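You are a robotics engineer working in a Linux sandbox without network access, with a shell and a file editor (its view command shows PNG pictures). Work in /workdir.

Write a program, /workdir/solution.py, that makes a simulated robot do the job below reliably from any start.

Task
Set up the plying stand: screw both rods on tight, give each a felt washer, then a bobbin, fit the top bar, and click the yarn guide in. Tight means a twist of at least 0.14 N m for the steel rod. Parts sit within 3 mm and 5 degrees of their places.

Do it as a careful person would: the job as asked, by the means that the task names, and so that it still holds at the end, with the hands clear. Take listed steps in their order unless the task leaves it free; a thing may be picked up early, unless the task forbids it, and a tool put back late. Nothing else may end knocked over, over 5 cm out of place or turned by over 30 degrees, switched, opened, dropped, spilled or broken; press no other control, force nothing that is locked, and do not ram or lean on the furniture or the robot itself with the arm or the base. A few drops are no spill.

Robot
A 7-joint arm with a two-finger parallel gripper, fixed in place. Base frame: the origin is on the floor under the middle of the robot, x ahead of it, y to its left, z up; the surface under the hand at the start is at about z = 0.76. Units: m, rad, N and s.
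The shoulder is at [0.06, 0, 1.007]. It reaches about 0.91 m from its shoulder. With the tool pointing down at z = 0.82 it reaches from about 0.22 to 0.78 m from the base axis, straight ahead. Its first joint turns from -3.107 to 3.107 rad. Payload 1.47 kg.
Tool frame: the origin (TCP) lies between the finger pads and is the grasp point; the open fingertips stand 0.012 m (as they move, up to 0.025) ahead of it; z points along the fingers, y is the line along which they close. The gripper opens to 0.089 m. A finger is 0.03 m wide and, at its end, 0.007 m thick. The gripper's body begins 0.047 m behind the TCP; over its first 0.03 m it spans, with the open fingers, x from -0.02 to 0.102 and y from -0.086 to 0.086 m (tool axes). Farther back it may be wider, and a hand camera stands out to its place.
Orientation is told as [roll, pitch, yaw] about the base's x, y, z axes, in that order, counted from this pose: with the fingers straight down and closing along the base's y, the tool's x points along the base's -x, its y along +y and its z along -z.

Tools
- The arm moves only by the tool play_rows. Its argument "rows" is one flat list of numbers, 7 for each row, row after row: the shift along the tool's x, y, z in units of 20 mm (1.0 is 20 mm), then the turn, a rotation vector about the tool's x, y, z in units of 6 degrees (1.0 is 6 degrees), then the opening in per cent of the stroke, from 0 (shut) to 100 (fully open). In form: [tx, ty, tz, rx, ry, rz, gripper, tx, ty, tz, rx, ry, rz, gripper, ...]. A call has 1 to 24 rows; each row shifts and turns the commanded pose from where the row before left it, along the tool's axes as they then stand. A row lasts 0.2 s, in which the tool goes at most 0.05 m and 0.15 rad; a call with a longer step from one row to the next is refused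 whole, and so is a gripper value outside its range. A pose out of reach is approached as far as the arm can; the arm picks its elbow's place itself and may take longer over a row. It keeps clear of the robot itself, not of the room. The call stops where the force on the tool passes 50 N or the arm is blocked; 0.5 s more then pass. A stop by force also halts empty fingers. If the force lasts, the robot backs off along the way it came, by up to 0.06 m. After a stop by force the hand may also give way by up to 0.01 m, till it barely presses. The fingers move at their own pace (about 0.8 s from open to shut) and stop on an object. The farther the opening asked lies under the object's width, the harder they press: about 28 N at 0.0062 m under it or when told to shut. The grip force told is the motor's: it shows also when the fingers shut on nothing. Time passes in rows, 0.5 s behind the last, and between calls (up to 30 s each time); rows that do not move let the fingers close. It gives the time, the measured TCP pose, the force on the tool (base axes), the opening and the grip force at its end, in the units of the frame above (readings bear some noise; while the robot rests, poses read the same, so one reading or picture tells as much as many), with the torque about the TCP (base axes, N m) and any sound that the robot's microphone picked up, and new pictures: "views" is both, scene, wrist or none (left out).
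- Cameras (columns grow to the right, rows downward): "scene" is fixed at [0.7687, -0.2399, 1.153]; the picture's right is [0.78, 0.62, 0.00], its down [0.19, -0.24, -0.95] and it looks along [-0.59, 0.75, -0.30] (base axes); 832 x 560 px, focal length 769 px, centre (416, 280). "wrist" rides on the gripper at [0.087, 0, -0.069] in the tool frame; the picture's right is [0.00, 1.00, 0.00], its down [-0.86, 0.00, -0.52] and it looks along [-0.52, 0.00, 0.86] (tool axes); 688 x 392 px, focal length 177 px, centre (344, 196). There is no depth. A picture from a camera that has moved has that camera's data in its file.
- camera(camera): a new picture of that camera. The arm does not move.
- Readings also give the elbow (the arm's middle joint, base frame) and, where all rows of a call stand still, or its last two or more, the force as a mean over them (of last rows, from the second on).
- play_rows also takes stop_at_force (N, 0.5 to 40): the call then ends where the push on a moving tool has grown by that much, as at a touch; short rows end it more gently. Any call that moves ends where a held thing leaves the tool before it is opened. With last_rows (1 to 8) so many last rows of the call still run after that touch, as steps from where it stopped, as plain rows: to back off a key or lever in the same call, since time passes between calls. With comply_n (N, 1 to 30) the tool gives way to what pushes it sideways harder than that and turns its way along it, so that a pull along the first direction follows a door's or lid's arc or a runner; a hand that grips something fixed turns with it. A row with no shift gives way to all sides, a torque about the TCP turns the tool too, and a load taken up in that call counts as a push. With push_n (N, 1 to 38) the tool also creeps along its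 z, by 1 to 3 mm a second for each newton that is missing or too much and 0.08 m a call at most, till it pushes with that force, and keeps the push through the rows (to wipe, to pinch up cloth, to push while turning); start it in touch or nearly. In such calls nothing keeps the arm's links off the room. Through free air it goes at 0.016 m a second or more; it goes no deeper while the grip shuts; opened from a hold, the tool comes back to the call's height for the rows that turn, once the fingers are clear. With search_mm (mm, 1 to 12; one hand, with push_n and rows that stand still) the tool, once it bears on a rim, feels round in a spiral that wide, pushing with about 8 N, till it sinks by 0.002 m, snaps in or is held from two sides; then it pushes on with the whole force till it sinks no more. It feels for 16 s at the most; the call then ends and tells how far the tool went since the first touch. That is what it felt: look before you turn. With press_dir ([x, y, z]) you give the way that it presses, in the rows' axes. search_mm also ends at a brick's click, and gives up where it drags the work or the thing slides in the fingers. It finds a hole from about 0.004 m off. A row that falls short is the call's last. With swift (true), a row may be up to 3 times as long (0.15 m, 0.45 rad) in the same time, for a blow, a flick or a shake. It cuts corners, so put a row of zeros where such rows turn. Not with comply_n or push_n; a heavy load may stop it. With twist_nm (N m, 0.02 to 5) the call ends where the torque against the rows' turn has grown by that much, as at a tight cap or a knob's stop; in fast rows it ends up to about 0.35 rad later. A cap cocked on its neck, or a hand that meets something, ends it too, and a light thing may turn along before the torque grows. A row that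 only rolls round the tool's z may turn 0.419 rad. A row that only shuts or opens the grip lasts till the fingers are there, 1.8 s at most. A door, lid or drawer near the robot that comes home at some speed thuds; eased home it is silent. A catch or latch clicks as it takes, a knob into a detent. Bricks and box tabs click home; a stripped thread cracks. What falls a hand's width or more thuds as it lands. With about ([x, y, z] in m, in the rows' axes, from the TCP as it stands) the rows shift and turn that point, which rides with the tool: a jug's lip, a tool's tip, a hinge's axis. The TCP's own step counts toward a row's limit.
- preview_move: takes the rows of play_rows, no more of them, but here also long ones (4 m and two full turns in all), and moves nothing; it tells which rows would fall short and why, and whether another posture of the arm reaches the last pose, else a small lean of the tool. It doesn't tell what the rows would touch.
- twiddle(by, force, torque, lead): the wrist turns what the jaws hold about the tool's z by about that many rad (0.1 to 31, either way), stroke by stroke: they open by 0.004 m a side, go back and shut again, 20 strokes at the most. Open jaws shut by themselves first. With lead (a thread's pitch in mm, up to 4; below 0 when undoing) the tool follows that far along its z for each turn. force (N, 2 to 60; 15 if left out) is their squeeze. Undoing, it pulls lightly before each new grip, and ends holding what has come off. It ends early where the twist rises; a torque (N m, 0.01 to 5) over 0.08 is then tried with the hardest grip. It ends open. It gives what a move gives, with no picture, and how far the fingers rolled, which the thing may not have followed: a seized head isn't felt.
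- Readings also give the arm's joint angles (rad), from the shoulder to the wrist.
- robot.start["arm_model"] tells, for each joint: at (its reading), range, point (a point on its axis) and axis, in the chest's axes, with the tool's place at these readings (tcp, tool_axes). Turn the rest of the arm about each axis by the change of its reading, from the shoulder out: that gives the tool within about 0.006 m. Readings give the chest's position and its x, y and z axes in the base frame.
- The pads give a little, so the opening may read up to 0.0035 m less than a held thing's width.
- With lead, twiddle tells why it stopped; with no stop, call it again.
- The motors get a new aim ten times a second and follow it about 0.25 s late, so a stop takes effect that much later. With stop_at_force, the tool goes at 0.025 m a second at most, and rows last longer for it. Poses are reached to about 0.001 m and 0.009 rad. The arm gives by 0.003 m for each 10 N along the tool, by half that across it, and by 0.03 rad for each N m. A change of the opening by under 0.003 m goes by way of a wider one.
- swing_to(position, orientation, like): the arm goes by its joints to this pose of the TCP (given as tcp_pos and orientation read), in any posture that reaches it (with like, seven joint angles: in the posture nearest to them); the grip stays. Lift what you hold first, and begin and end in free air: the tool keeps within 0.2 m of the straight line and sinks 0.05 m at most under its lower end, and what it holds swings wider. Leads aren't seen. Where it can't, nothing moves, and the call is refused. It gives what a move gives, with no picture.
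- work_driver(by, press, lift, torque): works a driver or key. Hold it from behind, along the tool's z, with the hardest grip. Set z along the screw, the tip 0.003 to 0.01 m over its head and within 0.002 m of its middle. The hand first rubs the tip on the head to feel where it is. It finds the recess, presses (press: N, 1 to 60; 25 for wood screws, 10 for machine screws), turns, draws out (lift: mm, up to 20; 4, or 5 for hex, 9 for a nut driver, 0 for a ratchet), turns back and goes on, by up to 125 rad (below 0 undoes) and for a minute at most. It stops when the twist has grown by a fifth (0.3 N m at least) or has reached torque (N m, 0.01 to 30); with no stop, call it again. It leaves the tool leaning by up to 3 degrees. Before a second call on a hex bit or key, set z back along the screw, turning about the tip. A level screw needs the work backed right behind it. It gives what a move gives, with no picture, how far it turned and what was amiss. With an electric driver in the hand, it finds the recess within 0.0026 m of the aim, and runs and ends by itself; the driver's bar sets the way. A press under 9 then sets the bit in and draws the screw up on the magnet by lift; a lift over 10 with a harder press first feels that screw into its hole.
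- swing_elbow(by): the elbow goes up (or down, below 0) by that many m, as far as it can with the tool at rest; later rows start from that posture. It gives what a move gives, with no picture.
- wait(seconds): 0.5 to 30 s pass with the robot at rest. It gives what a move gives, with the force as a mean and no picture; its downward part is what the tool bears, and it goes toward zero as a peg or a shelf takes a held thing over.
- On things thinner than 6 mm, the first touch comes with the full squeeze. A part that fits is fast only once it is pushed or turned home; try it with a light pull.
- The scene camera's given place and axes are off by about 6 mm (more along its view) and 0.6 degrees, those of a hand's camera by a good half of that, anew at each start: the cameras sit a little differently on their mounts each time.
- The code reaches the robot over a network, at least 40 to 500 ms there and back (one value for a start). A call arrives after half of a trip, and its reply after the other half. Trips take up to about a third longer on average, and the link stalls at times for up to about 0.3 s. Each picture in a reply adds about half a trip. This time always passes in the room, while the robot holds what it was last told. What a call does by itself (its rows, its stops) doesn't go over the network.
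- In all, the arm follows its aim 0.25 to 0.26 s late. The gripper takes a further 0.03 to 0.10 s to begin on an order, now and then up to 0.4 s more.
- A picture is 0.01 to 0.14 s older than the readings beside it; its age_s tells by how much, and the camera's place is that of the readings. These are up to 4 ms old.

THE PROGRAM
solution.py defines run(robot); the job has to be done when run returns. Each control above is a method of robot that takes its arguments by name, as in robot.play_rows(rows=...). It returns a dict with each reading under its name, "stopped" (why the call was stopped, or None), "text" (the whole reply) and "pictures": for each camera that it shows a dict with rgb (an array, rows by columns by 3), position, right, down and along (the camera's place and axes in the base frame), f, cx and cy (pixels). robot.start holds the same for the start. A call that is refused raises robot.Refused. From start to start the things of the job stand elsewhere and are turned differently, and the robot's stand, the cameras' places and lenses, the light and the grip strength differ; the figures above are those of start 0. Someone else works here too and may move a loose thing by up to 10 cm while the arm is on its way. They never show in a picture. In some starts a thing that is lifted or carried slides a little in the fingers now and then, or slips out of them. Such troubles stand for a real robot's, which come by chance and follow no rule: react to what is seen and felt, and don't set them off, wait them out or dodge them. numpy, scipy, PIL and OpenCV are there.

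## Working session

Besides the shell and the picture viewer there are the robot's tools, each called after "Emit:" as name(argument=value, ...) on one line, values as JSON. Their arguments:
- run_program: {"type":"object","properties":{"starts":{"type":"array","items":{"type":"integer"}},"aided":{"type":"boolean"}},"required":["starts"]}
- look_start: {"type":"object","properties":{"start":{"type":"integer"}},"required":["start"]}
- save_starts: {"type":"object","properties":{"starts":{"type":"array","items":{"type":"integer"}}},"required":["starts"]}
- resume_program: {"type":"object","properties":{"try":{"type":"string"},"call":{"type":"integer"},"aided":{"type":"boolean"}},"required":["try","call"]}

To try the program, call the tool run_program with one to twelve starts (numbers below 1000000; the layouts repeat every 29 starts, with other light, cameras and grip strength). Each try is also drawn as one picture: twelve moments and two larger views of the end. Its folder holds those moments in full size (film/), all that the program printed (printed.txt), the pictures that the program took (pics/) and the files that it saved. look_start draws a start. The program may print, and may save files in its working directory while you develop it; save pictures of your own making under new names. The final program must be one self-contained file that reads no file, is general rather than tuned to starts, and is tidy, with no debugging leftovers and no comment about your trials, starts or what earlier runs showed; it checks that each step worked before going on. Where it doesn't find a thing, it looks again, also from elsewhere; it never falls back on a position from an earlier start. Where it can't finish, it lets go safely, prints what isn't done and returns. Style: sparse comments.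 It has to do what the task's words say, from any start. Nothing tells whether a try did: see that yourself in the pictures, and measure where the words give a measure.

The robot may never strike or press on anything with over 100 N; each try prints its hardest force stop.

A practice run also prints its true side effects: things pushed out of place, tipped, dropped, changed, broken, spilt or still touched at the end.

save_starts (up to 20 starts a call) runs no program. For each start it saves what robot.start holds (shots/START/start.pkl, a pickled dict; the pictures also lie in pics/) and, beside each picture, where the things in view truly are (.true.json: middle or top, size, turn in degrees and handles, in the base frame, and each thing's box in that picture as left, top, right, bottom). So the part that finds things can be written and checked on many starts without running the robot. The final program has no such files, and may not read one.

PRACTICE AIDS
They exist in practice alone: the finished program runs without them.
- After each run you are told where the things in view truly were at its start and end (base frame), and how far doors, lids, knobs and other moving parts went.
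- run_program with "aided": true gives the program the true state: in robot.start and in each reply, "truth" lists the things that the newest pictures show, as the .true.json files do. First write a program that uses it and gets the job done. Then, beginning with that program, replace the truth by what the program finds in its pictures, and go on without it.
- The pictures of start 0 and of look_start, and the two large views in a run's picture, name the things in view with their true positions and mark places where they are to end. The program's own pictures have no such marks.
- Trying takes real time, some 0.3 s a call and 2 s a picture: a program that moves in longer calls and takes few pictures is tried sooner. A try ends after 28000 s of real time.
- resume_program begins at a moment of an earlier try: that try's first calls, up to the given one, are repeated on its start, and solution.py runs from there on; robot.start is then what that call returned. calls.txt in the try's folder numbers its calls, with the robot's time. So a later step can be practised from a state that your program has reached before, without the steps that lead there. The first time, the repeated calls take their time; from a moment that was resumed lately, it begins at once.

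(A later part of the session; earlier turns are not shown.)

```bash
cd /workdir; cat src/a_geometry.py src/b_parts.py src/c_arm.py
```

```text
"""Set up the plying stand: rods, felt washers, bobbins, top bar and yarn guide."""
from dataclasses import dataclass, replace
from functools import partial
from itertools import combinations_with_replacement

import cv2
import numpy as np
from scipy import linalg, ndimage
from scipy.spatial.transform import Rotation

rad = np.radians
UP = np.array([0.0, 0.0, 1.0])
FLIP = np.diag([1.0, -1.0, -1.0])
SHOULDER = np.array([0.06, 0.0])

TABLE = 0.76
BASE_TOP = 0.789
STUD_TOP = 0.798
FOOT_TOP = 0.805
ROD_SHOULDER = 0.924
ROD_TOP = 0.945
STUDS = ((0.05, 0.016), (-0.05, 0.016))
SOCKET = (0.0, -0.036)


class Trouble(Exception):
    """A step did not go as planned."""


class Lost(Exception):
    """A part cannot be found from any viewpoint."""


def wrap(angle):
    return (angle + np.pi) % (2 * np.pi) - np.pi


def spin(angle):
    c, s = np.cos(angle), np.sin(angle)
    return np.array([[c, -s], [s, c]])


def bearing(points):
    points = np.asarray(points)
    return np.arctan2(points[..., 1] - SHOULDER[1], points[..., 0] - SHOULDER[0])


def lookout(side, radius=0.47, turn=0.0):
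    """A pose high over the table, at this bearing, from which the hand camera sees the work."""
    return np.r_[SHOULDER + radius * np.array([np.cos(side), np.sin(side)]), 1.1, side + turn, 0, -0.35]


# A pose is [x, y, z, heading, roll, tilt] of the TCP. The heading points to the camera's
# side of the hand, and a positive tilt leans the hand back to that side.
def axes_of(poses):
    angles = np.asarray(poses)[..., 3:]
    return Rotation.from_euler("ZXY", angles.reshape(-1, 3)).as_matrix().reshape(*angles.shape, 3) @ FLIP


def pose_for(point, grip, heading, tilt=0.0, roll=0.0):
    """The poses that put the tool-frame point grip at point."""
    angles = np.stack(np.broadcast_arrays(heading, roll, tilt), -1).astype(float)
    poses = np.concatenate([np.zeros_like(angles), angles], -1)
    poses[..., :3] = point - axes_of(poses) @ grip
    return poses


def hold_for(grip, tilt, height):
    """A part's place in the tool frame when it is gripped upright, at this height on it."""
    local = np.eye(4)
    local[:3, :3] = axes_of([0, 0, 0, 0, 0, tilt]).T
    local[:3, 3] = grip - height * local[:3, 2]
    return local


def holding(local, point, headings, rolls=0.0):
    """The poses in which a part held at local stands on point, turned and rolled so."""
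    angles = np.stack(np.broadcast_arrays(headings, rolls), -1).reshape(-1, 2)
    axes = Rotation.from_euler("ZX", angles).as_matrix() @ local[:3, :3].T
    return np.column_stack([point - axes @ local[:3, 3], Rotation.from_matrix(axes @ FLIP).as_euler("ZXY")])


def swivel(poses):
    """The heading as the wrist has it: counted from straight away from the robot."""
    return wrap(poses[..., 3] - bearing(poses))


def raised(poses, height):
    return poses + np.r_[0, 0, height, 0, 0, 0]


def swung(poses, angles, limit=np.inf):
    """The poses swung round the robot by these angles, and drawn in to a distance of limit."""
    side = bearing(poses) + angles
    radius = np.minimum(limit, np.linalg.norm(poses[:, :2] - SHOULDER, axis=1))
    return np.column_stack([SHOULDER[0] + radius * np.cos(side), SHOULDER[1] + radius * np.sin(side),
                            poses[:, 2], poses[:, 3] + angles, poses[:, 4:]])


def between(keys, step=0.04, turn=0.12):
    """Poses along the key poses, swinging round the robot so that the wrist stays in range."""
    keys = np.array(keys, float)
    side = np.unwrap(bearing(keys))
    polar = np.column_stack([side, np.linalg.norm(keys[:, :2] - SHOULDER, axis=1), keys[:, 2],
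                             wrap(keys[:, 3] - side), keys[:, 4:]])
    path = [polar[:1]]
    for a, b in zip(polar, polar[1:]):
        d = b - a
        length = np.linalg.norm([d[0] * max(a[1], b[1]), d[1], d[2]])
        count = int(np.ceil(max(length / step, np.linalg.norm([d[0] + d[3], d[4], d[5]]) / turn) - 1e-6))
        path.append(np.linspace(a, b, count + 1)[1:])
    side, radius, z, heading, roll, tilt = np.vstack(path).T
    return np.column_stack([SHOULDER[0] + radius * np.cos(side), SHOULDER[1] + radius * np.sin(side),
                            z, side + heading, roll, tilt])


class Kinematics:
    """How comfortably the arm reaches poses with its elbow up."""

    FREE = [0, 1, 3, 4, 5, 6]

    def __init__(self, start):
        model = start["arm_model"]
        chest = np.array(start["chest position"])
        self.at, self.axis = np.array(model["at"]), np.array(model["axis"])
        self.point, self.tcp = np.array(model["point"]) + chest, np.array(model["tcp"]) + chest
        self.tool = np.array(model["tool_axes"]).T

    def forward(self, q):
        turn, shift = np.tile(np.eye(3), (len(q), 1, 1)), np.zeros((len(q), 3))
        axes, points = [], []
        for j in range(7):
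            axes.append(turn @ self.axis[j])
            points.append(turn @ self.point[j] + shift)
            joint = Rotation.from_rotvec(axes[j] * (q[:, j:j + 1] - self.at[j])).as_matrix()
            turn, shift = joint @ turn, np.einsum("nij,nj->ni", joint, shift - points[j]) + points[j]
        tcp = turn @ self.tcp + shift
        jacobian = np.stack([np.hstack([np.cross(a, tcp - p), a]) for a, p in zip(axes, points)], -1)
        return tcp, turn @ self.tool, jacobian

    def solve(self, poses):
        side, axes = bearing(poses), axes_of(poses)
        q = np.tile([0.0, 0.4, 0.0, 1.5, 0.0, 1.3, 0.0], (len(poses), 1))
        q[:, 0], q[:, 6] = side, wrap(side - poses[:, 3])
        for _ in range(14):
            tcp, tool, jacobian = self.forward(q)
            error = np.hstack([poses[:, :3] - tcp,
                               Rotation.from_matrix(axes @ tool.transpose(0, 2, 1)).as_rotvec()])
            j = jacobian[:, :, self.FREE]
            jt = j.transpose(0, 2, 1)
            step = np.linalg.solve(jt @ j + 1e-4 * np.eye(6), jt @ error[..., None])[..., 0]
            q[:, self.FREE] += step / np.maximum(1, np.abs(step).max(1, keepdims=True) / 0.5)
        return q, np.linalg.norm(error, axis=1) < 0.002

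    def room(self, poses):
        """Joint travel left before a stretched elbow, a straight wrist or a limit (rad)."""
        q, solved = self.solve(poses.reshape(-1, 6))
        left = np.min([q[:, 3] - 0.42, 2.95 - q[:, 3], 2.6 - np.abs(q[:, 4]), q[:, 5] - 0.15,
                       2.9 - q[:, 5], 2.95 - np.abs(q[:, 6])], axis=0)
        return np.where(solved, left, -1.0).reshape(poses.shape[:-1])


def fingertip(gap):
    return np.interp(gap, [0.022, 0.038, 0.058, 0.089], [0.025, 0.024, 0.0212, 0.012])


def prism(outline, half_width):
    """Points on the sides of an extruded polygon, as (across, along the extrusion, z)."""
    corners = np.array(outline, float)
    edge = np.vstack([np.linspace(a, b, int(np.linalg.norm(b - a) / 9) + 2)[1:]
                      for a, b in zip(corners, np.roll(corners, -1, 0))])
    layers = np.linspace(-half_width, half_width, 2 * int(half_width / 9) + 3)
    return np.array([(u, v, z) for u, z in edge for v in layers]) / 1000


def hand_pieces(gap):
    """The surfaces of the fingers, body, plug, camera and wrist in the tool frame."""
    half, tip = 500 * gap, 1000 * fingertip(gap)
    finger = prism([(half, tip), (half + 7, tip), (half + 14, tip - 25), (half + 22, tip - 45),
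                    (51 + 0.78 * half, -38 - 0.6 * half), (50, -90), (half, tip - 45)], 15)[:, [1, 0, 2]]
    ring = np.linspace(0, 2 * np.pi, 24, endpoint=False)
    wrist = [np.column_stack([r * np.cos(ring), r * np.sin(ring), 0 * ring + z])
             for r, z in ((0.045, -0.15), (0.05, -0.175), (0.08, -0.2), (0.125, -0.25))]
    return [finger, finger * [1, -1, 1],
            prism([(-22, -47), (22, -47), (36, -145), (-36, -145)], 50),
            prism([(-33, -80), (-55, -80), (-55, -120), (-33, -120)], 16),
            prism([(75, -83), (96, -66), (107, -85), (86, -101), (36, -130), (36, -118)], 14),
            *wrist]


def hand_points(gap):
    return np.vstack(hand_pieces(gap))


def block(centre, top, radius=0.0, half=(0.0, 0.0), yaw=0.0):
    """An obstacle: a rounded rectangle that stands on the table."""
    return [centre[0], centre[1], yaw, half[0], half[1], radius, top]


def clearance(poses, points, blocks, enough=0.04):
    """The least distance from the tool-frame points to the obstacles, for each pose."""
    flat = poses.reshape(-1, 6)
    cloud = (points @ axes_of(flat).transpose(0, 2, 1) + flat[:, None, :3]).astype(np.float32)
    least = np.full(cloud.shape[:2], enough, np.float32)
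    for x, y, yaw, half_x, half_y, radius, top in blocks:
        span = np.hypot(half_x, half_y) + radius + enough
        near = (cloud[..., 2] < top + enough) & (np.abs(cloud[..., 0] - x) < span)
        p = cloud[near]
        local = np.abs((p[:, :2] - (x, y)) @ spin(yaw)) - (half_x, half_y)
        aside = np.linalg.norm(np.maximum(local, 0), axis=1) + np.minimum(local.max(1), 0) - radius
        above = p[:, 2] - top
        distance = np.where((aside > 0) & (above > 0), np.hypot(aside, above), np.maximum(aside, above))
        least[near] = np.minimum(least[near], distance)
    return least.min(1).reshape(poses.shape[:-1])


def pad_point(tilt, gap, depth):
    """The point between the pads that leaves their lowest corner depth below it."""
    x = np.clip(0.02 * np.sin(tilt), -0.006, 0.006)
    return np.array([x, 0, fingertip(gap) - (depth - (0.015 - abs(x)) * abs(np.sin(tilt))) / np.cos(tilt)])


@dataclass
class Solid:
    """An upright cylinder or box in a part's frame.

    The cue is the colour that marks it out. Of its outline the pictures are searched for the
    top, the bottom, the sides, and the crease between the top face and the near side.
    """
    low: float
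    high: float
    radius: float = 0.0
    half: tuple = (0.0, 0.0)
    at: tuple = (0.0, 0.0)
    cue: str = ""
    edges: str = "top bottom sides"

    def rim(self):
        """Points round the solid, their outward normals and their spacing."""
        if self.radius:
            turn = np.linspace(0, 2 * np.pi, 36, endpoint=False)
            normals = np.column_stack([np.cos(turn), np.sin(turn)])
            return self.at + self.radius * normals, normals, self.radius * turn[1]
        points, normals = [], []
        for normal in np.array([(1, 0), (0, 1), (-1, 0), (0, -1)]):
            reach = np.abs(normal[::-1]) @ self.half - 0.006
            for along in np.linspace(-reach, reach, int(2 * reach / 0.004) + 1):
                points.append(normal * self.half + along * normal[::-1])
                normals.append(normal)
        return np.array(points) + self.at, np.array(normals, float), 0.004

    def shell(self):
        points = self.rim()[0][::3]
        return np.vstack([np.column_stack([points, np.full(len(points), z)]) for z in (self.low, self.high)])

    def outline(self, eye):
        """The edges that show from eye, as rows of point, tangent, outward normal and spacing."""
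        points, normals, spacing = self.rim()
        facing = np.sum((eye[:2] - points) * normals, axis=1) > 0
        above = eye[2] > self.high
        rims = {"top": (self.high, facing != above), "crease": (self.high, facing & above),
                "bottom": (self.low, facing != (eye[2] < self.low))}
        rows = [(*p, z, -n[1] * spacing, n[0] * spacing, 0, *n, 0)
                for name, (z, shown) in rims.items() if name in self.edges
                for p, n in zip(points[shown], normals[shown])]
        towards = eye[:2] - self.at
        if "sides" in self.edges and 0 < self.radius < np.linalg.norm(towards):
            heights = np.arange(self.low + 0.002, self.high - 0.001, 0.004)
            for sign in (-1, 1):
                n = spin(sign * np.arccos(self.radius / np.linalg.norm(towards))) @ towards / np.linalg.norm(towards)
                rows += [(*(self.at + self.radius * n), z, 0, 0, 0.004, *n, 0) for z in heights]
        return np.reshape(rows, (-1, 3, 3))

    def hides(self, eye, points):
        """Whether the solid stands between the eye and these points, or nearly so."""
        ray = points - eye
        slab = (np.array([[self.low], [self.high]]) - eye[2]) / (ray[:, 2] + 1e-9)
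        enter, leave = np.maximum(slab.min(0), 0), np.minimum(slab.max(0), 1 - 0.002 / np.linalg.norm(ray, axis=1))
        nearest = ray[:, :2] @ (self.at - eye[:2]) / (np.sum(ray[:, :2] ** 2, axis=1) + 1e-12)
        passes = eye[:2] + np.stack([enter, np.clip(nearest, enter, leave), leave])[..., None] * ray[:, :2]
        aside = np.linalg.norm(np.maximum(np.abs(passes - self.at) - self.half, 0), axis=-1).min(0)
        return (enter < leave) & (aside < self.radius + 0.0015)


def disc(height, radius, at=(0.0, 0.0), cue="dark"):
    return Solid(height, height, radius, at=at, cue=cue, edges="top crease")


SOLIDS = {
    "base": [Solid(0, 0.029, half=(0.1, 0.055), cue="wood", edges="top crease"),
             disc(0.029, 0.0093, SOCKET, "brass"), disc(0.029, 0.0048, SOCKET),
             *[Solid(0.029, 0.038, 0.004, at=stud) for stud in STUDS]],
    "board": [Solid(0, 0.018, half=(0.055, 0.085), cue="bright", edges="top crease")],
    "rod": [disc(0.0153, 0.0122, cue="brass"), Solid(0.0007, 0.0155, 0.0122, cue="dull", edges="bottom sides"),
            Solid(0.016, 0.135, 0.005), Solid(0.135, 0.156, 0.003)],
    "washer": [Solid(0.0005, 0.0055, 0.0187, cue="red")],
    "bobbin": [Solid(0.0925, 0.0995, 0.0288, cue="pale"), Solid(0.008, 0.092, 0.0244, cue="purple", edges="sides"),
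               Solid(0.0005, 0.0072, 0.0288, cue="pale")],
    "bar": [Solid(0, 0.014, half=(0.068, 0.011), cue="bright", edges="top crease"),
            disc(0.014, 0.0037, (-0.05, 0)), disc(0.014, 0.0037, (0.05, 0))],
    "guide": [Solid(0.015, 0.066, 0.009, cue="red", edges="bottom sides"),
              Solid(0, 0.014, 0.004), Solid(0.066, 0.092, 0.0105)],
}
LYING_SOLIDS = {
    "rod": [Solid(0.0007, 0.0155, 0.0122, cue="brass"), Solid(0.016, 0.135, 0.005, cue="steel", edges="sides"),
            Solid(0.135, 0.156, 0.003, cue="steel", edges="top sides")],
    "bobbin": SOLIDS["bobbin"],
    "guide": [SOLIDS["guide"][0], Solid(0, 0.014, 0.004, cue="brass", edges="bottom sides"), SOLIDS["guide"][2]],
}
HAND = "hand"


def placement(x, y, z, yaw=0.0):
    matrix = np.eye(4)
    matrix[:2, :2], matrix[:3, 3] = spin(yaw), (x, y, z)
    return matrix


def yaw_of(matrix):
    return np.arctan2(matrix[1, 0], matrix[0, 0])


def lean_of(matrix, headings):
    """How far a frame's z axis leans towards these headings."""
    x, y, z = matrix[:3, 2]
    return np.arctan2(x * np.cos(headings) + y * np.sin(headings), z)


def apply(matrix, points):
    return np.asarray(points) @ matrix[:3, :3].T + matrix[:3, 3]


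@dataclass
class Seat:
    """A place for a part on a holder, or on the table if that is None. The heights are those
    of the part's underside when it sits, and when it begins to engage."""
    holder: object
    at: tuple
    height: float
    entry: float


@dataclass(eq=False)
class Part:
    """A thing and its place on its holder: another thing, the hand, or none if it is loose.

    It came from its home and belongs on its goal. It is askew if it may lean on something.
    """
    kind: str
    holder: object = None
    local: np.ndarray = None
    askew: bool = False
    home: Seat = None
    goal: Seat = None

    @property
    def lying(self):
        loose = self.holder is None and self.local is not None
        return loose and self.kind in LYING_SOLIDS and self.local[2, 2] < 0.7

    @property
    def solids(self):
        return (LYING_SOLIDS if self.lying else SOLIDS)[self.kind]

    @property
    def height(self):
        return max(solid.high for solid in self.solids)

    def shell(self):
        return np.vstack([solid.shell() for solid in self.solids])

    def faces(self, lying):
        """The level shapes by which the part is sought from above."""
        if not lying:
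            return SOLIDS[self.kind][:1]
        solids = LYING_SOLIDS[self.kind][:2]
        return [Solid(0, solids[0].radius, half=(solid.radius, (solid.high - solid.low) / 2),
                      at=(0, (self.height - solid.high - solid.low) / 2), cue=solid.cue) for solid in solids]

    def resting(self, x, y, ground, yaw, lying):
        """The part's frame when it rests there on level ground, upright or on its side."""
        if not lying:
            return placement(x, y, ground, yaw)
        rise, slope = (0.0086, rad(3.6)) if self.kind == "rod" else (SOLIDS[self.kind][0].radius, 0)
        middle = placement(x, y, ground + rise)
        middle[:3, :3] = Rotation.from_euler("ZX", (yaw, np.pi / 2 + slope)).as_matrix()
        return middle @ placement(0, 0, -self.height / 2)


class Arm:
    """The robot's moves, in terms of poses, and its latest readings."""

    STROKE = 0.089

    def __init__(self, robot):
        self.robot = robot
        self.kinematics = Kinematics(robot.start)
        self.opening = self.STROKE
        self.sounds = ""
        self.read(robot.start)

    def read(self, reply):
        self.reply = reply
        self.axes = Rotation.from_euler("xyz", reply["orientation"]).as_matrix() @ np.diag([-1.0, 1, -1])
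        self.pose = np.r_[reply["tcp_pos"], Rotation.from_matrix(self.axes @ FLIP).as_euler("ZXY")]
        self.tool = np.vstack([np.column_stack([self.axes, self.pose[:3]]), (0, 0, 0, 1)])
        self.gap = reply["finger_gap"]
        self.sounds += str(reply.get("heard", ""))

    @property
    def clicked(self):
        return self.sounds.rfind("snap") > self.sounds.rfind("pop")

    @property
    def down(self):
        return (self.axes.T @ -UP).tolist()

    def at(self, point):
        return self.pose[:3] + self.axes @ point

    def play(self, path, **options):
        """Follows the path from its first pose on; False if the call was stopped."""
        axes = axes_of(path)
        back = axes[:-1].transpose(0, 2, 1)
        shift = np.einsum("nij,nj->ni", back, np.diff(path[:, :3], axis=0)) / 0.02
        turn = Rotation.from_matrix(back @ axes[1:]).as_rotvec() / rad(6)
        rows = np.column_stack([shift, turn, np.full(len(shift), 100 * self.opening / self.STROKE)])
        for first in range(0, len(rows), 24):
            self.read(self.robot.play_rows(rows=rows[first:first + 24].ravel().tolist(), **options))
            if self.reply["stopped"]:
                return False
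        return True

    def shift(self, by, step=0.02, **options):
        count = max(1, int(np.ceil(np.linalg.norm(by) / step)))
        return self.play(np.linspace(self.pose, self.pose + np.r_[by, 0, 0, 0], count + 1), **options)

    def settle(self, pose):
        """Makes up the last small error exactly, in the present posture."""
        if (np.linalg.norm(pose[:3] - self.pose[:3]) > 0.02
                or Rotation.from_matrix(axes_of(pose).T @ self.axes).magnitude() > 0.15):
            raise Trouble("the hand did not get to its place")
        self.swing(pose, list(self.reply["joint angles"]))

    def swing(self, pose, like=None):
        """Goes by the joints into a posture like the given one, or else into the plain one."""
        like = like or self.kinematics.solve(pose[None])[0][0].tolist()
        orientation = Rotation.from_matrix(axes_of(pose) @ np.diag([-1.0, 1, -1])).as_euler("xyz")
        try:
            self.read(self.robot.swing_to(position=pose[:3].tolist(), orientation=orientation.tolist(), like=like))
        except self.robot.Refused:
            self.play(between([self.pose, pose]))

    def raise_elbow(self):
        if abs(self.reply["joint angles"][2]) > 0.4:
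            self.read(self.robot.swing_elbow(by=0.3))

    def grip(self, opening):
        self.opening = opening
        self.play(np.array([self.pose, self.pose]))

    def press(self, force):
        """Presses down, feeling round for a hole."""
        self.play(np.array([self.pose] * 3), push_n=force, search_mm=4, press_dir=self.down)

    def rest(self):
        self.read(self.robot.wait(seconds=0.5))

    def twist(self, point):
        """The torque on the hand about the vertical through point."""
        return self.reply["ft_torque"][2] + np.cross(self.pose[:3] - point, self.reply["ft_force"])[2]
```

```bash
cd /workdir; cat src/d1_view.py src/d2_tracker.py src/d3_scene.py
```

```text
# Mixes of red, green and blue that fall off from the inside of a thing to its outside.
CUES = {
    "wood": [(1, 0, -1)],
    "brass": [(0, 1, -1)],
    "dull": [(0, 0, -1)],
    "red": [(1, -1, 0)],
    "purple": [(0, -1, 1)],
    "pale": [(0, 0.6, 0), (0, 1, -1)],
    "bright": [(0.3, 0.3, 0)],
    "steel": [(0, 0, 0.6)],
    "dark": [(-0.5, -0.5, 0)],
}


def sample(image, pixels):
    x, y = np.moveaxis(np.clip(pixels, -1e4, 1e4).astype(np.float32), -1, 0)
    return cv2.remap(image, x, y, cv2.INTER_LINEAR) if x.size else x


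class View:
    """A picture; mount is the correction (shift and turn) to its camera's given place."""

    def __init__(self, picture, mount=np.zeros(6)):
        image = picture["rgb"].astype(np.float32)
        flat = image[::4, ::4].reshape(-1, 3)
        light = flat.mean(1)
        grey = flat[(np.ptp(flat, axis=1) < 0.22 * light) & (light > 30) & (light < 200)]
        self.image = image * (grey.mean() / grey.mean(0) if len(grey) > 100 else np.float32(1))
        self.free = np.pad(np.ones(np.subtract(image.shape[:2], 8), np.uint8), 4)
        self.given = np.column_stack([picture["right"], picture["down"], picture["along"]]), picture["position"]
        self.focus, self.centre = picture["f"], np.array([picture["cx"], picture["cy"]]) - 0.5
        self.adjust(mount)

    def adjust(self, mount):
        axes, place = self.given
        self.axes, self.eye = axes @ Rotation.from_rotvec(mount[3:]).as_matrix(), place + axes @ mount[:3]

    def project(self, points):
        local = (points - self.eye) @ self.axes
        return self.centre + self.focus * local[..., :2] / np.maximum(local[..., 2:], 1e-3)

    def cast(self, pixels, height):
        """Where the rays through these pixels meet the level at this height."""
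        rays = np.column_stack([(pixels - self.centre) / self.focus, np.ones(len(pixels))]) @ self.axes.T
        return self.eye + rays * (height - self.eye[2]) / np.minimum(rays[:, 2:], -1e-3)

    def mask_hand(self, tool, gap):
        left, right, body = hand_pieces(gap)[:3]
        for piece in (left, right, body + (0.003, 0, 0.005)):
            points = apply(tool, piece)
            corners = self.project(points[(points - self.eye) @ self.axes[:, 2] > 0.015])
            cv2.fillConvexPoly(self.free, cv2.convexHull(corners.round().astype(np.int32)), 0)

    def shows(self, points):
        return sample(self.free, self.project(points)[None])[0] > 0

    def crossings(self, pixels, normals, cue, reach):
        """The colour steps within reach along each normal: their offsets and strengths."""
        steps = np.arange(-round(2 * reach) - 2, round(2 * reach) + 3) / 2
        line = pixels[:, None] + steps[:, None] * normals[:, None]
        aside = normals[:, None, ::-1] * (1, -1)
        colours = sum(sample(self.image, line + k * aside) for k in (-1, 0, 1)) / 3
        fall = -2 * ndimage.gaussian_filter1d(colours, 1.2, axis=1, order=1, mode="nearest")
        fall = (fall @ np.transpose(CUES[cue])).max(-1)
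        before, here, after = fall[:, :-2], fall[:, 1:-1], fall[:, 2:]
        peak = (here >= before) & (here > after) & (here > 3)
        offsets = steps[1:-1] + 0.25 * (before - after) / np.minimum(before - 2 * here + after, -1e-6) * peak
        return offsets, peak * here ** 2 / (here ** 2 + 8 ** 2)

    def proposals(self, faces, around, span):
        """Likely places (x, y, yaw) of some level faces, from their rims in a view from straight above."""
        rims = [face.rim()[:2] for face in faces]
        cell = 0.003
        size = int(max(np.linalg.norm(points, axis=1).max() for points, _ in rims) / cell) + 2
        ticks = np.arange(-span - size * cell, span + size * cell, cell)
        grid = np.stack(np.broadcast_arrays(around[0] + ticks, around[1] + ticks[:, None], TABLE + faces[0].high), -1)
        pixels = self.project(grid)
        yaws = [0.0] if faces[0].radius else rad(np.arange(0, 180 * len(faces), 4))
        scores = np.zeros((len(yaws), len(ticks) - 2 * size, len(ticks) - 2 * size), np.float32)
        for face, (points, normals) in zip(faces, rims):
            plan = sample(self.image @ np.float32(CUES[face.cue][0]), pixels)
            slope = np.dstack([ndimage.gaussian_filter(plan, 1.2, order=order) for order in ((0, 1), (1, 0))])
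            slope *= sample(cv2.erode(self.free, np.ones((5, 5))), pixels)[..., None]
            slope /= -np.linalg.norm(slope, axis=2, keepdims=True) - 4
            for score, yaw in zip(scores, yaws):
                pattern = np.zeros((2 * size + 1, 2 * size + 1, 2), np.float32)
                column, row = (points @ spin(yaw).T / cell).round().astype(int).T + size
                pattern[row, column] = normals @ spin(yaw).T
                score += cv2.matchTemplate(slope, pattern, cv2.TM_CCORR) / len(points) / len(faces)
        best, turn = scores.max(0), scores.argmax(0)
        peaks = np.argwhere((best == ndimage.maximum_filter(best, 9)) & (best > 0.25))
        return [(*grid[row + size, column + size, :2], yaws[turn[row, column]])
                for row, column in sorted(peaks, key=lambda peak: -best[tuple(peak)])]


class Tracker:
    """A Kalman filter for the camera's mounting and the parts' places, fed by edges in pictures.

    Each has six entries in the state, a shift and a turn, in the axes of what holds it.
    """

    def __init__(self, arm, parts):
        self.arm, self.parts = arm, parts
        self.mount = np.zeros(6)
        self.spread = np.zeros((6 * len(parts) + 6,) * 2)
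        self.spread[:6, :6] = np.diag([0.003] * 3 + [0.006] * 3) ** 2

    def frame(self, part):
        if part is None or part is HAND:
            return np.eye(4) if part is None else self.arm.tool
        return self.frame(part.holder) @ part.local

    def root(self, part):
        return part if part.holder in (None, HAND) else self.root(part.holder)

    def family(self, body):
        return [part for part in self.parts if self.root(part) is body]

    def placed(self):
        return [part for part in self.parts if self.root(part).local is not None]

    def slot(self, part):
        first = 6 * self.parts.index(part) + 6
        return slice(first, first + 6)

    def state(self):
        return self.mount, self.spread.copy(), [(part.holder, part.local, part.askew) for part in self.parts]

    def restore(self, state):
        self.mount, self.spread = state[0], state[1].copy()
        for part, place in zip(self.parts, state[2]):
            part.holder, part.local, part.askew = place

    def set_place(self, part, local, shift, turn, pivot=0.0):
        part.local = local
        self.spread[self.slot(part)] = self.spread[:, self.slot(part)] = 0
        self.loosen(part, shift, turn, pivot)

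    def loosen(self, part, shift, turn, pivot=0.0):
        """Adds doubt in mm, and in degrees about a point on the part's axis: along the room's
        axes for a loose part, else along its own."""
        axes = part.local[:3, :3] if part.holder else np.eye(3)
        modes = np.block([[axes, np.cross(axes.T, -pivot * part.local[:3, 2]).T], [0 * axes, axes]])
        modes *= np.r_[np.multiply(shift, 0.001), rad(turn)]
        self.spread[self.slot(part), self.slot(part)] += modes @ modes.T

    def nudge(self, step):
        self.mount = self.mount + step[:6]
        for part in self.placed():
            shift, turn = step[self.slot(part)].reshape(2, 3)
            part.local = part.local.copy()
            part.local[:3, 3] += shift
            part.local[:3, :3] = Rotation.from_rotvec(turn).as_matrix() @ part.local[:3, :3]

    def gradient(self, part, points, ways):
        """How the state moves these points of the part along these directions."""
        rows = np.zeros((len(points), len(self.spread)))
        while part not in (None, HAND):
            axes = self.frame(part.holder)[:3, :3]
            lever = points - self.frame(part)[:3, 3]
            rows[:, self.slot(part)] = np.hstack([ways @ axes, np.cross(lever, ways) @ axes])
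            part = part.holder
        return rows

    def measure(self, part, height):
        """Takes in that the part's underside is at this height."""
        origin = self.frame(part)[:3, 3]
        row = self.gradient(part, origin[None], UP[None])[0]
        gain = self.spread @ row / (row @ self.spread @ row + 0.0005 ** 2)
        self.spread -= np.outer(gain, row @ self.spread)
        self.nudge(gain * (height - origin[2]))

    def marks(self, view, parts):
        """For each solid, the pixels of its edges in view, their normals, gradients and weights."""
        view.adjust(self.mount)
        owners, rows = [], []
        for part in parts:
            frame = self.frame(part)
            for solid in (solid for solid in part.solids if solid.cue):
                owners.append((part, solid))
                rows.append(solid.outline(apply(np.linalg.inv(frame), view.eye)) @ frame[:3, :3].T)
                rows[-1][:, 0] += frame[:3, 3]
        index = np.repeat(np.arange(len(rows)), [len(group) for group in rows])
        points, tangents, outward = np.vstack(rows).transpose(1, 0, 2)
        pixels = view.project(points)
        shown = view.shows(points)
        for part in self.placed():
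            back = np.linalg.inv(self.frame(part))
            for solid in (solid for solid in part.solids if solid.high > solid.low):
                own = np.array([p is part and s is solid for p, s in owners])[index]
                shown[shown] = own[shown] | ~solid.hides(apply(back, view.eye), apply(back, points[shown]))
        along = view.project(points + tangents / 10) - pixels
        length = np.linalg.norm(along, axis=1) + 1e-9
        normals = along[:, ::-1] * (1, -1) / length[:, None]
        normals *= np.sign(np.sum(normals * (view.project(points + outward / 1000) - pixels), axis=1))[:, None]
        local = (points - view.eye) @ view.axes
        pull = np.column_stack([view.focus * normals, -np.sum(normals * (pixels - view.centre), axis=1)])
        pull /= local[:, 2:]
        marks = []
        for number, (part, solid) in enumerate(owners):
            mine = shown & (index == number)
            if 10 * length[mine].sum() > 8:
                gradient = self.gradient(part, points[mine], pull[mine] @ view.axes.T)
                gradient[:, :6] = -np.hstack([pull[mine], np.cross(local[mine], pull[mine])])
                marks.append((part, solid, pixels[mine], normals[mine], gradient, np.minimum(1, 10 * length[mine] / 3)))
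        return marks

    def fit(self, view, parts):
        """Moves the estimate onto the picture's edges. Gives the share of the outline that was
        found, how much of the outline is in view, and the move's square in standard deviations."""
        size, total, narrowing = len(self.spread), np.zeros(len(self.spread)), 1.5
        for _ in range(3):
            marks = self.marks(view, parts) if parts else []
            if not marks:
                return 0.0, 0.0, 0.0
            # Each solid may also look a little swollen or shifted in one picture.
            slack = [np.column_stack([np.full(len(normals), 1.5 if part.holder is HAND else 0.3), 0.12 * normals])
                     for part, _, _, normals, *_ in marks]
            rows = np.hstack([np.vstack([mark[4] for mark in marks]), linalg.block_diag(*slack)])
            prior = linalg.block_diag(self.spread, np.eye(3 * len(marks)))
            doubt = np.sqrt(np.sum(rows @ prior * rows, axis=1)).clip(0, 8)
            reach = 2.5 + 2 * narrowing * doubt.max()
            found = [view.crossings(pixels, normals, solid.cue, reach) for _, solid, pixels, normals, *_ in marks]
            offsets, strengths = (np.vstack(half) for half in zip(*found))
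            weights = np.concatenate([mark[5] for mark in marks])
            start = np.r_[total, np.zeros(3 * len(marks))]
            step = np.zeros(len(prior))
            for _ in range(4):
                width = np.maximum(0.8, narrowing * doubt)
                narrowing *= 0.72
                trust = strengths * np.exp(-0.5 * ((offsets - (rows @ step)[:, None]) / width[:, None]) ** 2)
                offset, trust = offsets[np.arange(len(rows)), trust.argmax(1)], trust.max(1)
                weighted = rows.T * weights * trust / (0.5 * width) ** 2
                posterior = np.linalg.solve(np.eye(len(prior)) + prior @ weighted @ rows, prior)
                step = posterior @ weighted @ (offset + rows @ start) - start
            self.nudge(step[:size])
            total += step[:size]
        self.spread = (posterior + posterior.T)[:size, :size] / 2
        ends = np.cumsum([0] + [len(mark[5]) for mark in marks[:-1]])
        amounts = np.add.reduceat(weights, ends)
        share = np.average(np.add.reduceat(weights * trust, ends) / amounts, weights=amounts ** 0.5)
        return share, amounts.sum(), total @ (weighted @ (offset - rows @ step))[:size]

    def fit_all(self, views, parts):
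        shares, amounts, strains = np.transpose([self.fit(view, parts) for view in views])
        return shares @ amounts / (amounts.sum() + 1e-9), amounts.sum(), strains.sum()

    def trial(self, views, parts):
        state = self.state()
        result = self.fit_all(views, parts)
        self.restore(state)
        return result


PLAY_MM = {"rod": 0.2, "washer": 1.0, "bobbin": 0.7, "bar": 0.4, "guide": 0.4}
SWAY_DEGREES = {"rod": (0.2, 0.25, 0), "washer": (0.3, 0.3, 0), "bobbin": (0.3, 0.5, 0),
                "bar": (0.3, 0.6, 0.3), "guide": (0.5, 0.5, 0)}
SEEN = 0.45


def in_reach(points):
    return np.abs(np.linalg.norm(np.asarray(points)[..., :2] - SHOULDER, axis=-1) - 0.54) < 0.33


def work_bearing(start):
    """The direction of the job: where the first pictures show purple yarn and red felt."""
    yarn, felt = [], []
    for view in map(View, start["pictures"].values()):
        red, green, blue = cv2.split(cv2.blur(view.image, (5, 5)))
        for points, mask in ((yarn, np.minimum(red, blue) > 1.5 * green + 12), (felt, red > green + blue + 60)):
            cast = view.cast(np.argwhere(mask)[:, ::-1], TABLE + 0.04)
            points.extend(cast[in_reach(cast)])
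    middles = [np.mean(points, axis=0) for points in (yarn, felt) if points]
    return bearing(np.mean(middles or [start["tcp_pos"]], axis=0))


class Scene(Tracker):
    """Where the parts are, as far as the hand camera has shown it."""

    def __init__(self, robot, arm):
        self.robot, self.view, self.gripped = robot, None, None
        self.base, self.board = Part("base"), Part("board")
        stock = [("rod", (-0.03, 0.06), 0.018, 0.031), ("rod", (0.03, 0.06), 0.018, 0.031),
                 ("washer", (-0.0345, 0), 0.026, 0.031), ("washer", (0.0345, 0), 0.026, 0.031),
                 ("guide", (0, -0.06), 0.004, 0.018)]
        stock = [Part(kind, home=Seat(self.board, at, TABLE + z, TABLE + entry)) for kind, at, z, entry in stock]
        super().__init__(arm, [self.board, self.base, Part("bobbin"), Part("bobbin"), Part("bar"), *stock])
        for part in stock:
            self.seat(part, part.home)

    @property
    def held(self):
        return next((part for part in self.parts if part.holder is HAND), None)

    def of_kind(self, kind):
        return [part for part in self.parts if part.kind == kind]

    def bodies(self):
        return [part for part in self.placed() if part.holder is None]

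    def spot(self, seat, height):
        return np.r_[apply(self.frame(seat.holder), (*seat.at, 0))[:2], height]

    def covers(self, part, point):
        """Whether the point lies in the part's footprint."""
        local, solid = apply(np.linalg.inv(self.frame(part)), point), part.solids[0]
        return np.all(np.abs(local[:2]) < np.add(solid.half, solid.radius))

    def under(self, point):
        return [body for body in (self.base, self.board) if self.covers(body, point)]

    def ground(self, point):
        return TABLE + max((body.solids[0].high for body in self.under(point)), default=0)

    def blocks(self, without=()):
        blocks = []
        for part in (part for part in self.placed() if part not in without and part.holder is not HAND):
            frame = self.frame(part)
            for solid in (solid for solid in part.solids if solid.high > solid.low):
                ends = apply(frame, [(*solid.at, solid.low), (*solid.at, solid.high)])
                shape = (0, (solid.radius, (solid.high - solid.low) / 2)) if part.lying else (solid.radius, solid.half)
                blocks.append(block(ends.mean(0), ends[:, 2].max() + part.lying * solid.radius, *shape, yaw_of(frame)))
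        return blocks

    def seat(self, part, seat, yaw=0.0, doubt=0.0):
        part.holder, part.askew, play = seat.holder, False, PLAY_MM[part.kind] + doubt
        self.set_place(part, placement(*seat.at, seat.height - TABLE * bool(seat.holder), yaw),
                       (play, play, 0.2 + doubt), (2 * doubt, 2 * doubt, 0))

    def stand(self, part, local, askew=False):
        part.holder, part.askew = None, askew
        self.set_place(part, local, (0, 0, 0), (0, 0, 0))
        self.jog(part, 5 if askew else 3)

    def jog(self, body, mm):
        """Allows for a loose body having shifted and turned."""
        turn = 1.5 if body.lying else 0 if body.solids[0].radius else 0.8
        self.loosen(body, mm * np.array([1, 1, body.askew]), mm * np.array([2 * body.askew, 2 * body.askew, turn]),
                    body.height / 2)

    def take(self, part, height):
        frame = self.frame(part)
        grip = apply(np.linalg.inv(self.arm.tool) @ frame, height * UP) * (1, 0, 1)
        self.gripped = hold_for(grip, self.arm.pose[5] - lean_of(frame, self.arm.pose[3]), height), height
        part.holder = HAND
        self.slide(0, 1)

    def slide(self, by, doubt=2.0):
        """Takes the held part to have slid down so far since it was gripped."""
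        (local, height), part = self.gripped, self.held
        vague = 3 if part.askew else 1
        self.set_place(part, local @ placement(0, 0, -by), (0.5 * vague, 0.3, 0.6 * doubt ** 2),
                       np.multiply(SWAY_DEGREES[part.kind], doubt * vague), height)

    def shake(self, doubt):
        """Allows for the held part having shifted a little in the fingers."""
        self.loosen(self.held, np.multiply((0.2, 0, 1.2), doubt),
                    np.multiply(SWAY_DEGREES[self.held.kind], doubt), self.gripped[1])

    def feel(self, height):
        """Takes in that the held part's underside was felt at this height."""
        if abs(self.frame(self.held)[2, 3] - height) > 0.003:
            self.slide((self.arm.tool @ self.gripped[0])[2, 3] - height)
        self.measure(self.held, height)

    def snap(self):
        self.view = View(self.robot.camera(camera="wrist")["pictures"]["wrist"], self.mount)
        self.view.mask_hand(self.arm.tool, self.arm.gap)
        return self.view

    def guesses(self, part, views, around, span, lying=False):
        """The frames in which the pictures suggest that the part rests."""
        faces, places = part.faces(lying), []
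        for view in views:
            view.adjust(self.mount)
            for x, y, yaw in list(filter(in_reach, view.proposals(faces, around, span)))[:4 if part.home else 3]:
                pixel = view.project(np.array([[x, y, TABLE + faces[0].high]]))
                for ground in (BASE_TOP, TABLE + self.board.height, TABLE) if part.home else (TABLE,):
                    point = view.cast(pixel, ground + faces[0].high)[0]
                    if ground == TABLE or abs(self.ground(point) - ground) < 0.001:
                        break
                if all(np.hypot(*(point[:2] - other[:2])) > 0.008 or abs(np.sin(yaw - other[3])) > 0.1 for other in places):
                    places.append((*point[:2], ground, yaw))
        turns = (0, np.pi) if part.kind in ("base", "board") or part.kind == "guide" and lying else (0,)
        return [part.resting(*place[:3], place[3] + turn, lying) for place in places for turn in turns]

    def overlaps(self, part):
        """Whether the part is where its twin is, or before the work begins, any other body."""
        rivals = self.of_kind(part.kind) if part.home else self.bodies()
        return any(self.covers(other, apply(self.frame(part), height * UP)) for height in (0, part.height / 2)
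                   for other in rivals if other is not part and other in self.placed())

    def wrong_yarn(self, part, views):
        """Whether the place where the part should show purple yarn has another colour."""
        colours = [sample(view.image, (pixels - 3 * normals)[None])[0] for view in views
                   for _, solid, pixels, normals, *_ in self.marks(view, [part]) if solid.cue == "purple"]
        red, green, blue = np.vstack([*colours, np.zeros((0, 3))]).T
        return np.sum(np.minimum(red, blue) > 1.15 * green + 3) < 0.2 * len(red)

    def locate(self, part, changes, views, least):
        """Adopts the change that fits the pictures best, if one fits better than least."""
        before, best = self.state(), (least, None)
        for change in changes:
            change()
            if not self.overlaps(part):
                share, amount, _ = self.fit_all(views, self.family(part) or [part])
                if share * amount / (amount + 10) > best[0] and not self.wrong_yarn(part, views):
                    best = share * amount / (amount + 10), self.state()
            self.restore(before)
        self.restore(best[1] or before)
        return best[1] is not None

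    def seek(self, part, views, around, least):
        """Searches for a part; once the work has begun it may have fallen, or be on a seat."""
        fallen = part.home is not None
        changes = [partial(self.seat, part, seat, 0, 1.5) for seat in (part.home, part.goal) if seat and seat.holder]
        changes += [partial(self.stand, part, local, fallen and part.kind not in LYING_SOLIDS)
                    for local in self.guesses(part, views, around, 0.5)]
        if fallen and part.kind in LYING_SOLIDS:
            changes += [partial(self.stand, part, local, True) for local in self.guesses(part, views, around, 0.5, True)]
        found = self.locate(part, changes, views, least)
        if found and part.askew:
            middle, shell = apply(part.local, part.height / 2 * UP), part.shell()
            level = part.resting(*middle[:2], self.ground(middle), yaw_of(part.local), part.lying)
            if np.abs(apply(level, shell) - apply(part.local, shell))[:, 2].max() < 0.005:
                self.stand(part, level)
        return found

    def account(self, views, around, parts):
        """Checks these parts against the pictures and seeks the strays; gives those not found."""
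        missing = []
        for part in parts:
            share = self.trial(views, self.family(part) or [part])[0] if part in self.placed() else 0
            if share < 0.6 and not self.seek(part, views, around, max(SEEN, share + 0.1)) and share < SEEN:
                missing.append(part)
        return missing

    def explain(self, body, changes, good):
        """Where the body's fit to the picture is not good, adopts a change that clearly betters it."""
        def judged():
            share, amount, strain = self.trial([self.view], self.family(body))
            return share - 0.015 * strain, share, amount, self.state()

        score, share, amount, before = judged()
        best = score + 0.04, share, amount, before
        for change in changes if amount > 15 and score < good else ():
            change()
            best = max(best, judged(), key=lambda result: result[0])
            self.restore(before)
        self.restore(best[3])
        return best[1], amount

    def look(self):
        """Brings the estimate up to a new picture."""
        view, shown, moved = self.snap(), [], None
        for body in self.bodies():
            self.jog(body, 0.2)
            share, amount = self.explain(body, [partial(self.jog, body, 3)], 0.72)
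            doubtful = share < 0.6 and amount > 30 and not body.lying
            guesses = self.guesses(body, [view], body.local[:2, 3], 0.12) if doubtful else []
            if self.locate(body, [partial(self.stand, body, local) for local in guesses], [view], max(0.55, share + 0.15)):
                moved = body
            elif share > 0.3:
                shown += self.family(body)
        if self.held:
            # How far a rod has slid hardly shows from above; that is left to touch.
            slides = [0] if self.held.kind == "rod" else np.arange(0, 0.025, 0.004)
            self.explain(self.held, [partial(self.slide, by) for by in slides], 0.55)
            shown.append(self.held)
        self.fit(view, shown)
        if moved:
            raise Trouble(f"the {moved.kind} has been moved")

    def sees(self, part):
        return self.trial([self.view], self.family(part) or [part])[0] > 0.35

    def misses(self, part):
        """Whether the part ought to show in the last picture and does not."""
        share, amount, _ = self.trial([self.view], self.family(part) or [part])
        return amount > 15 and share < 0.3
```

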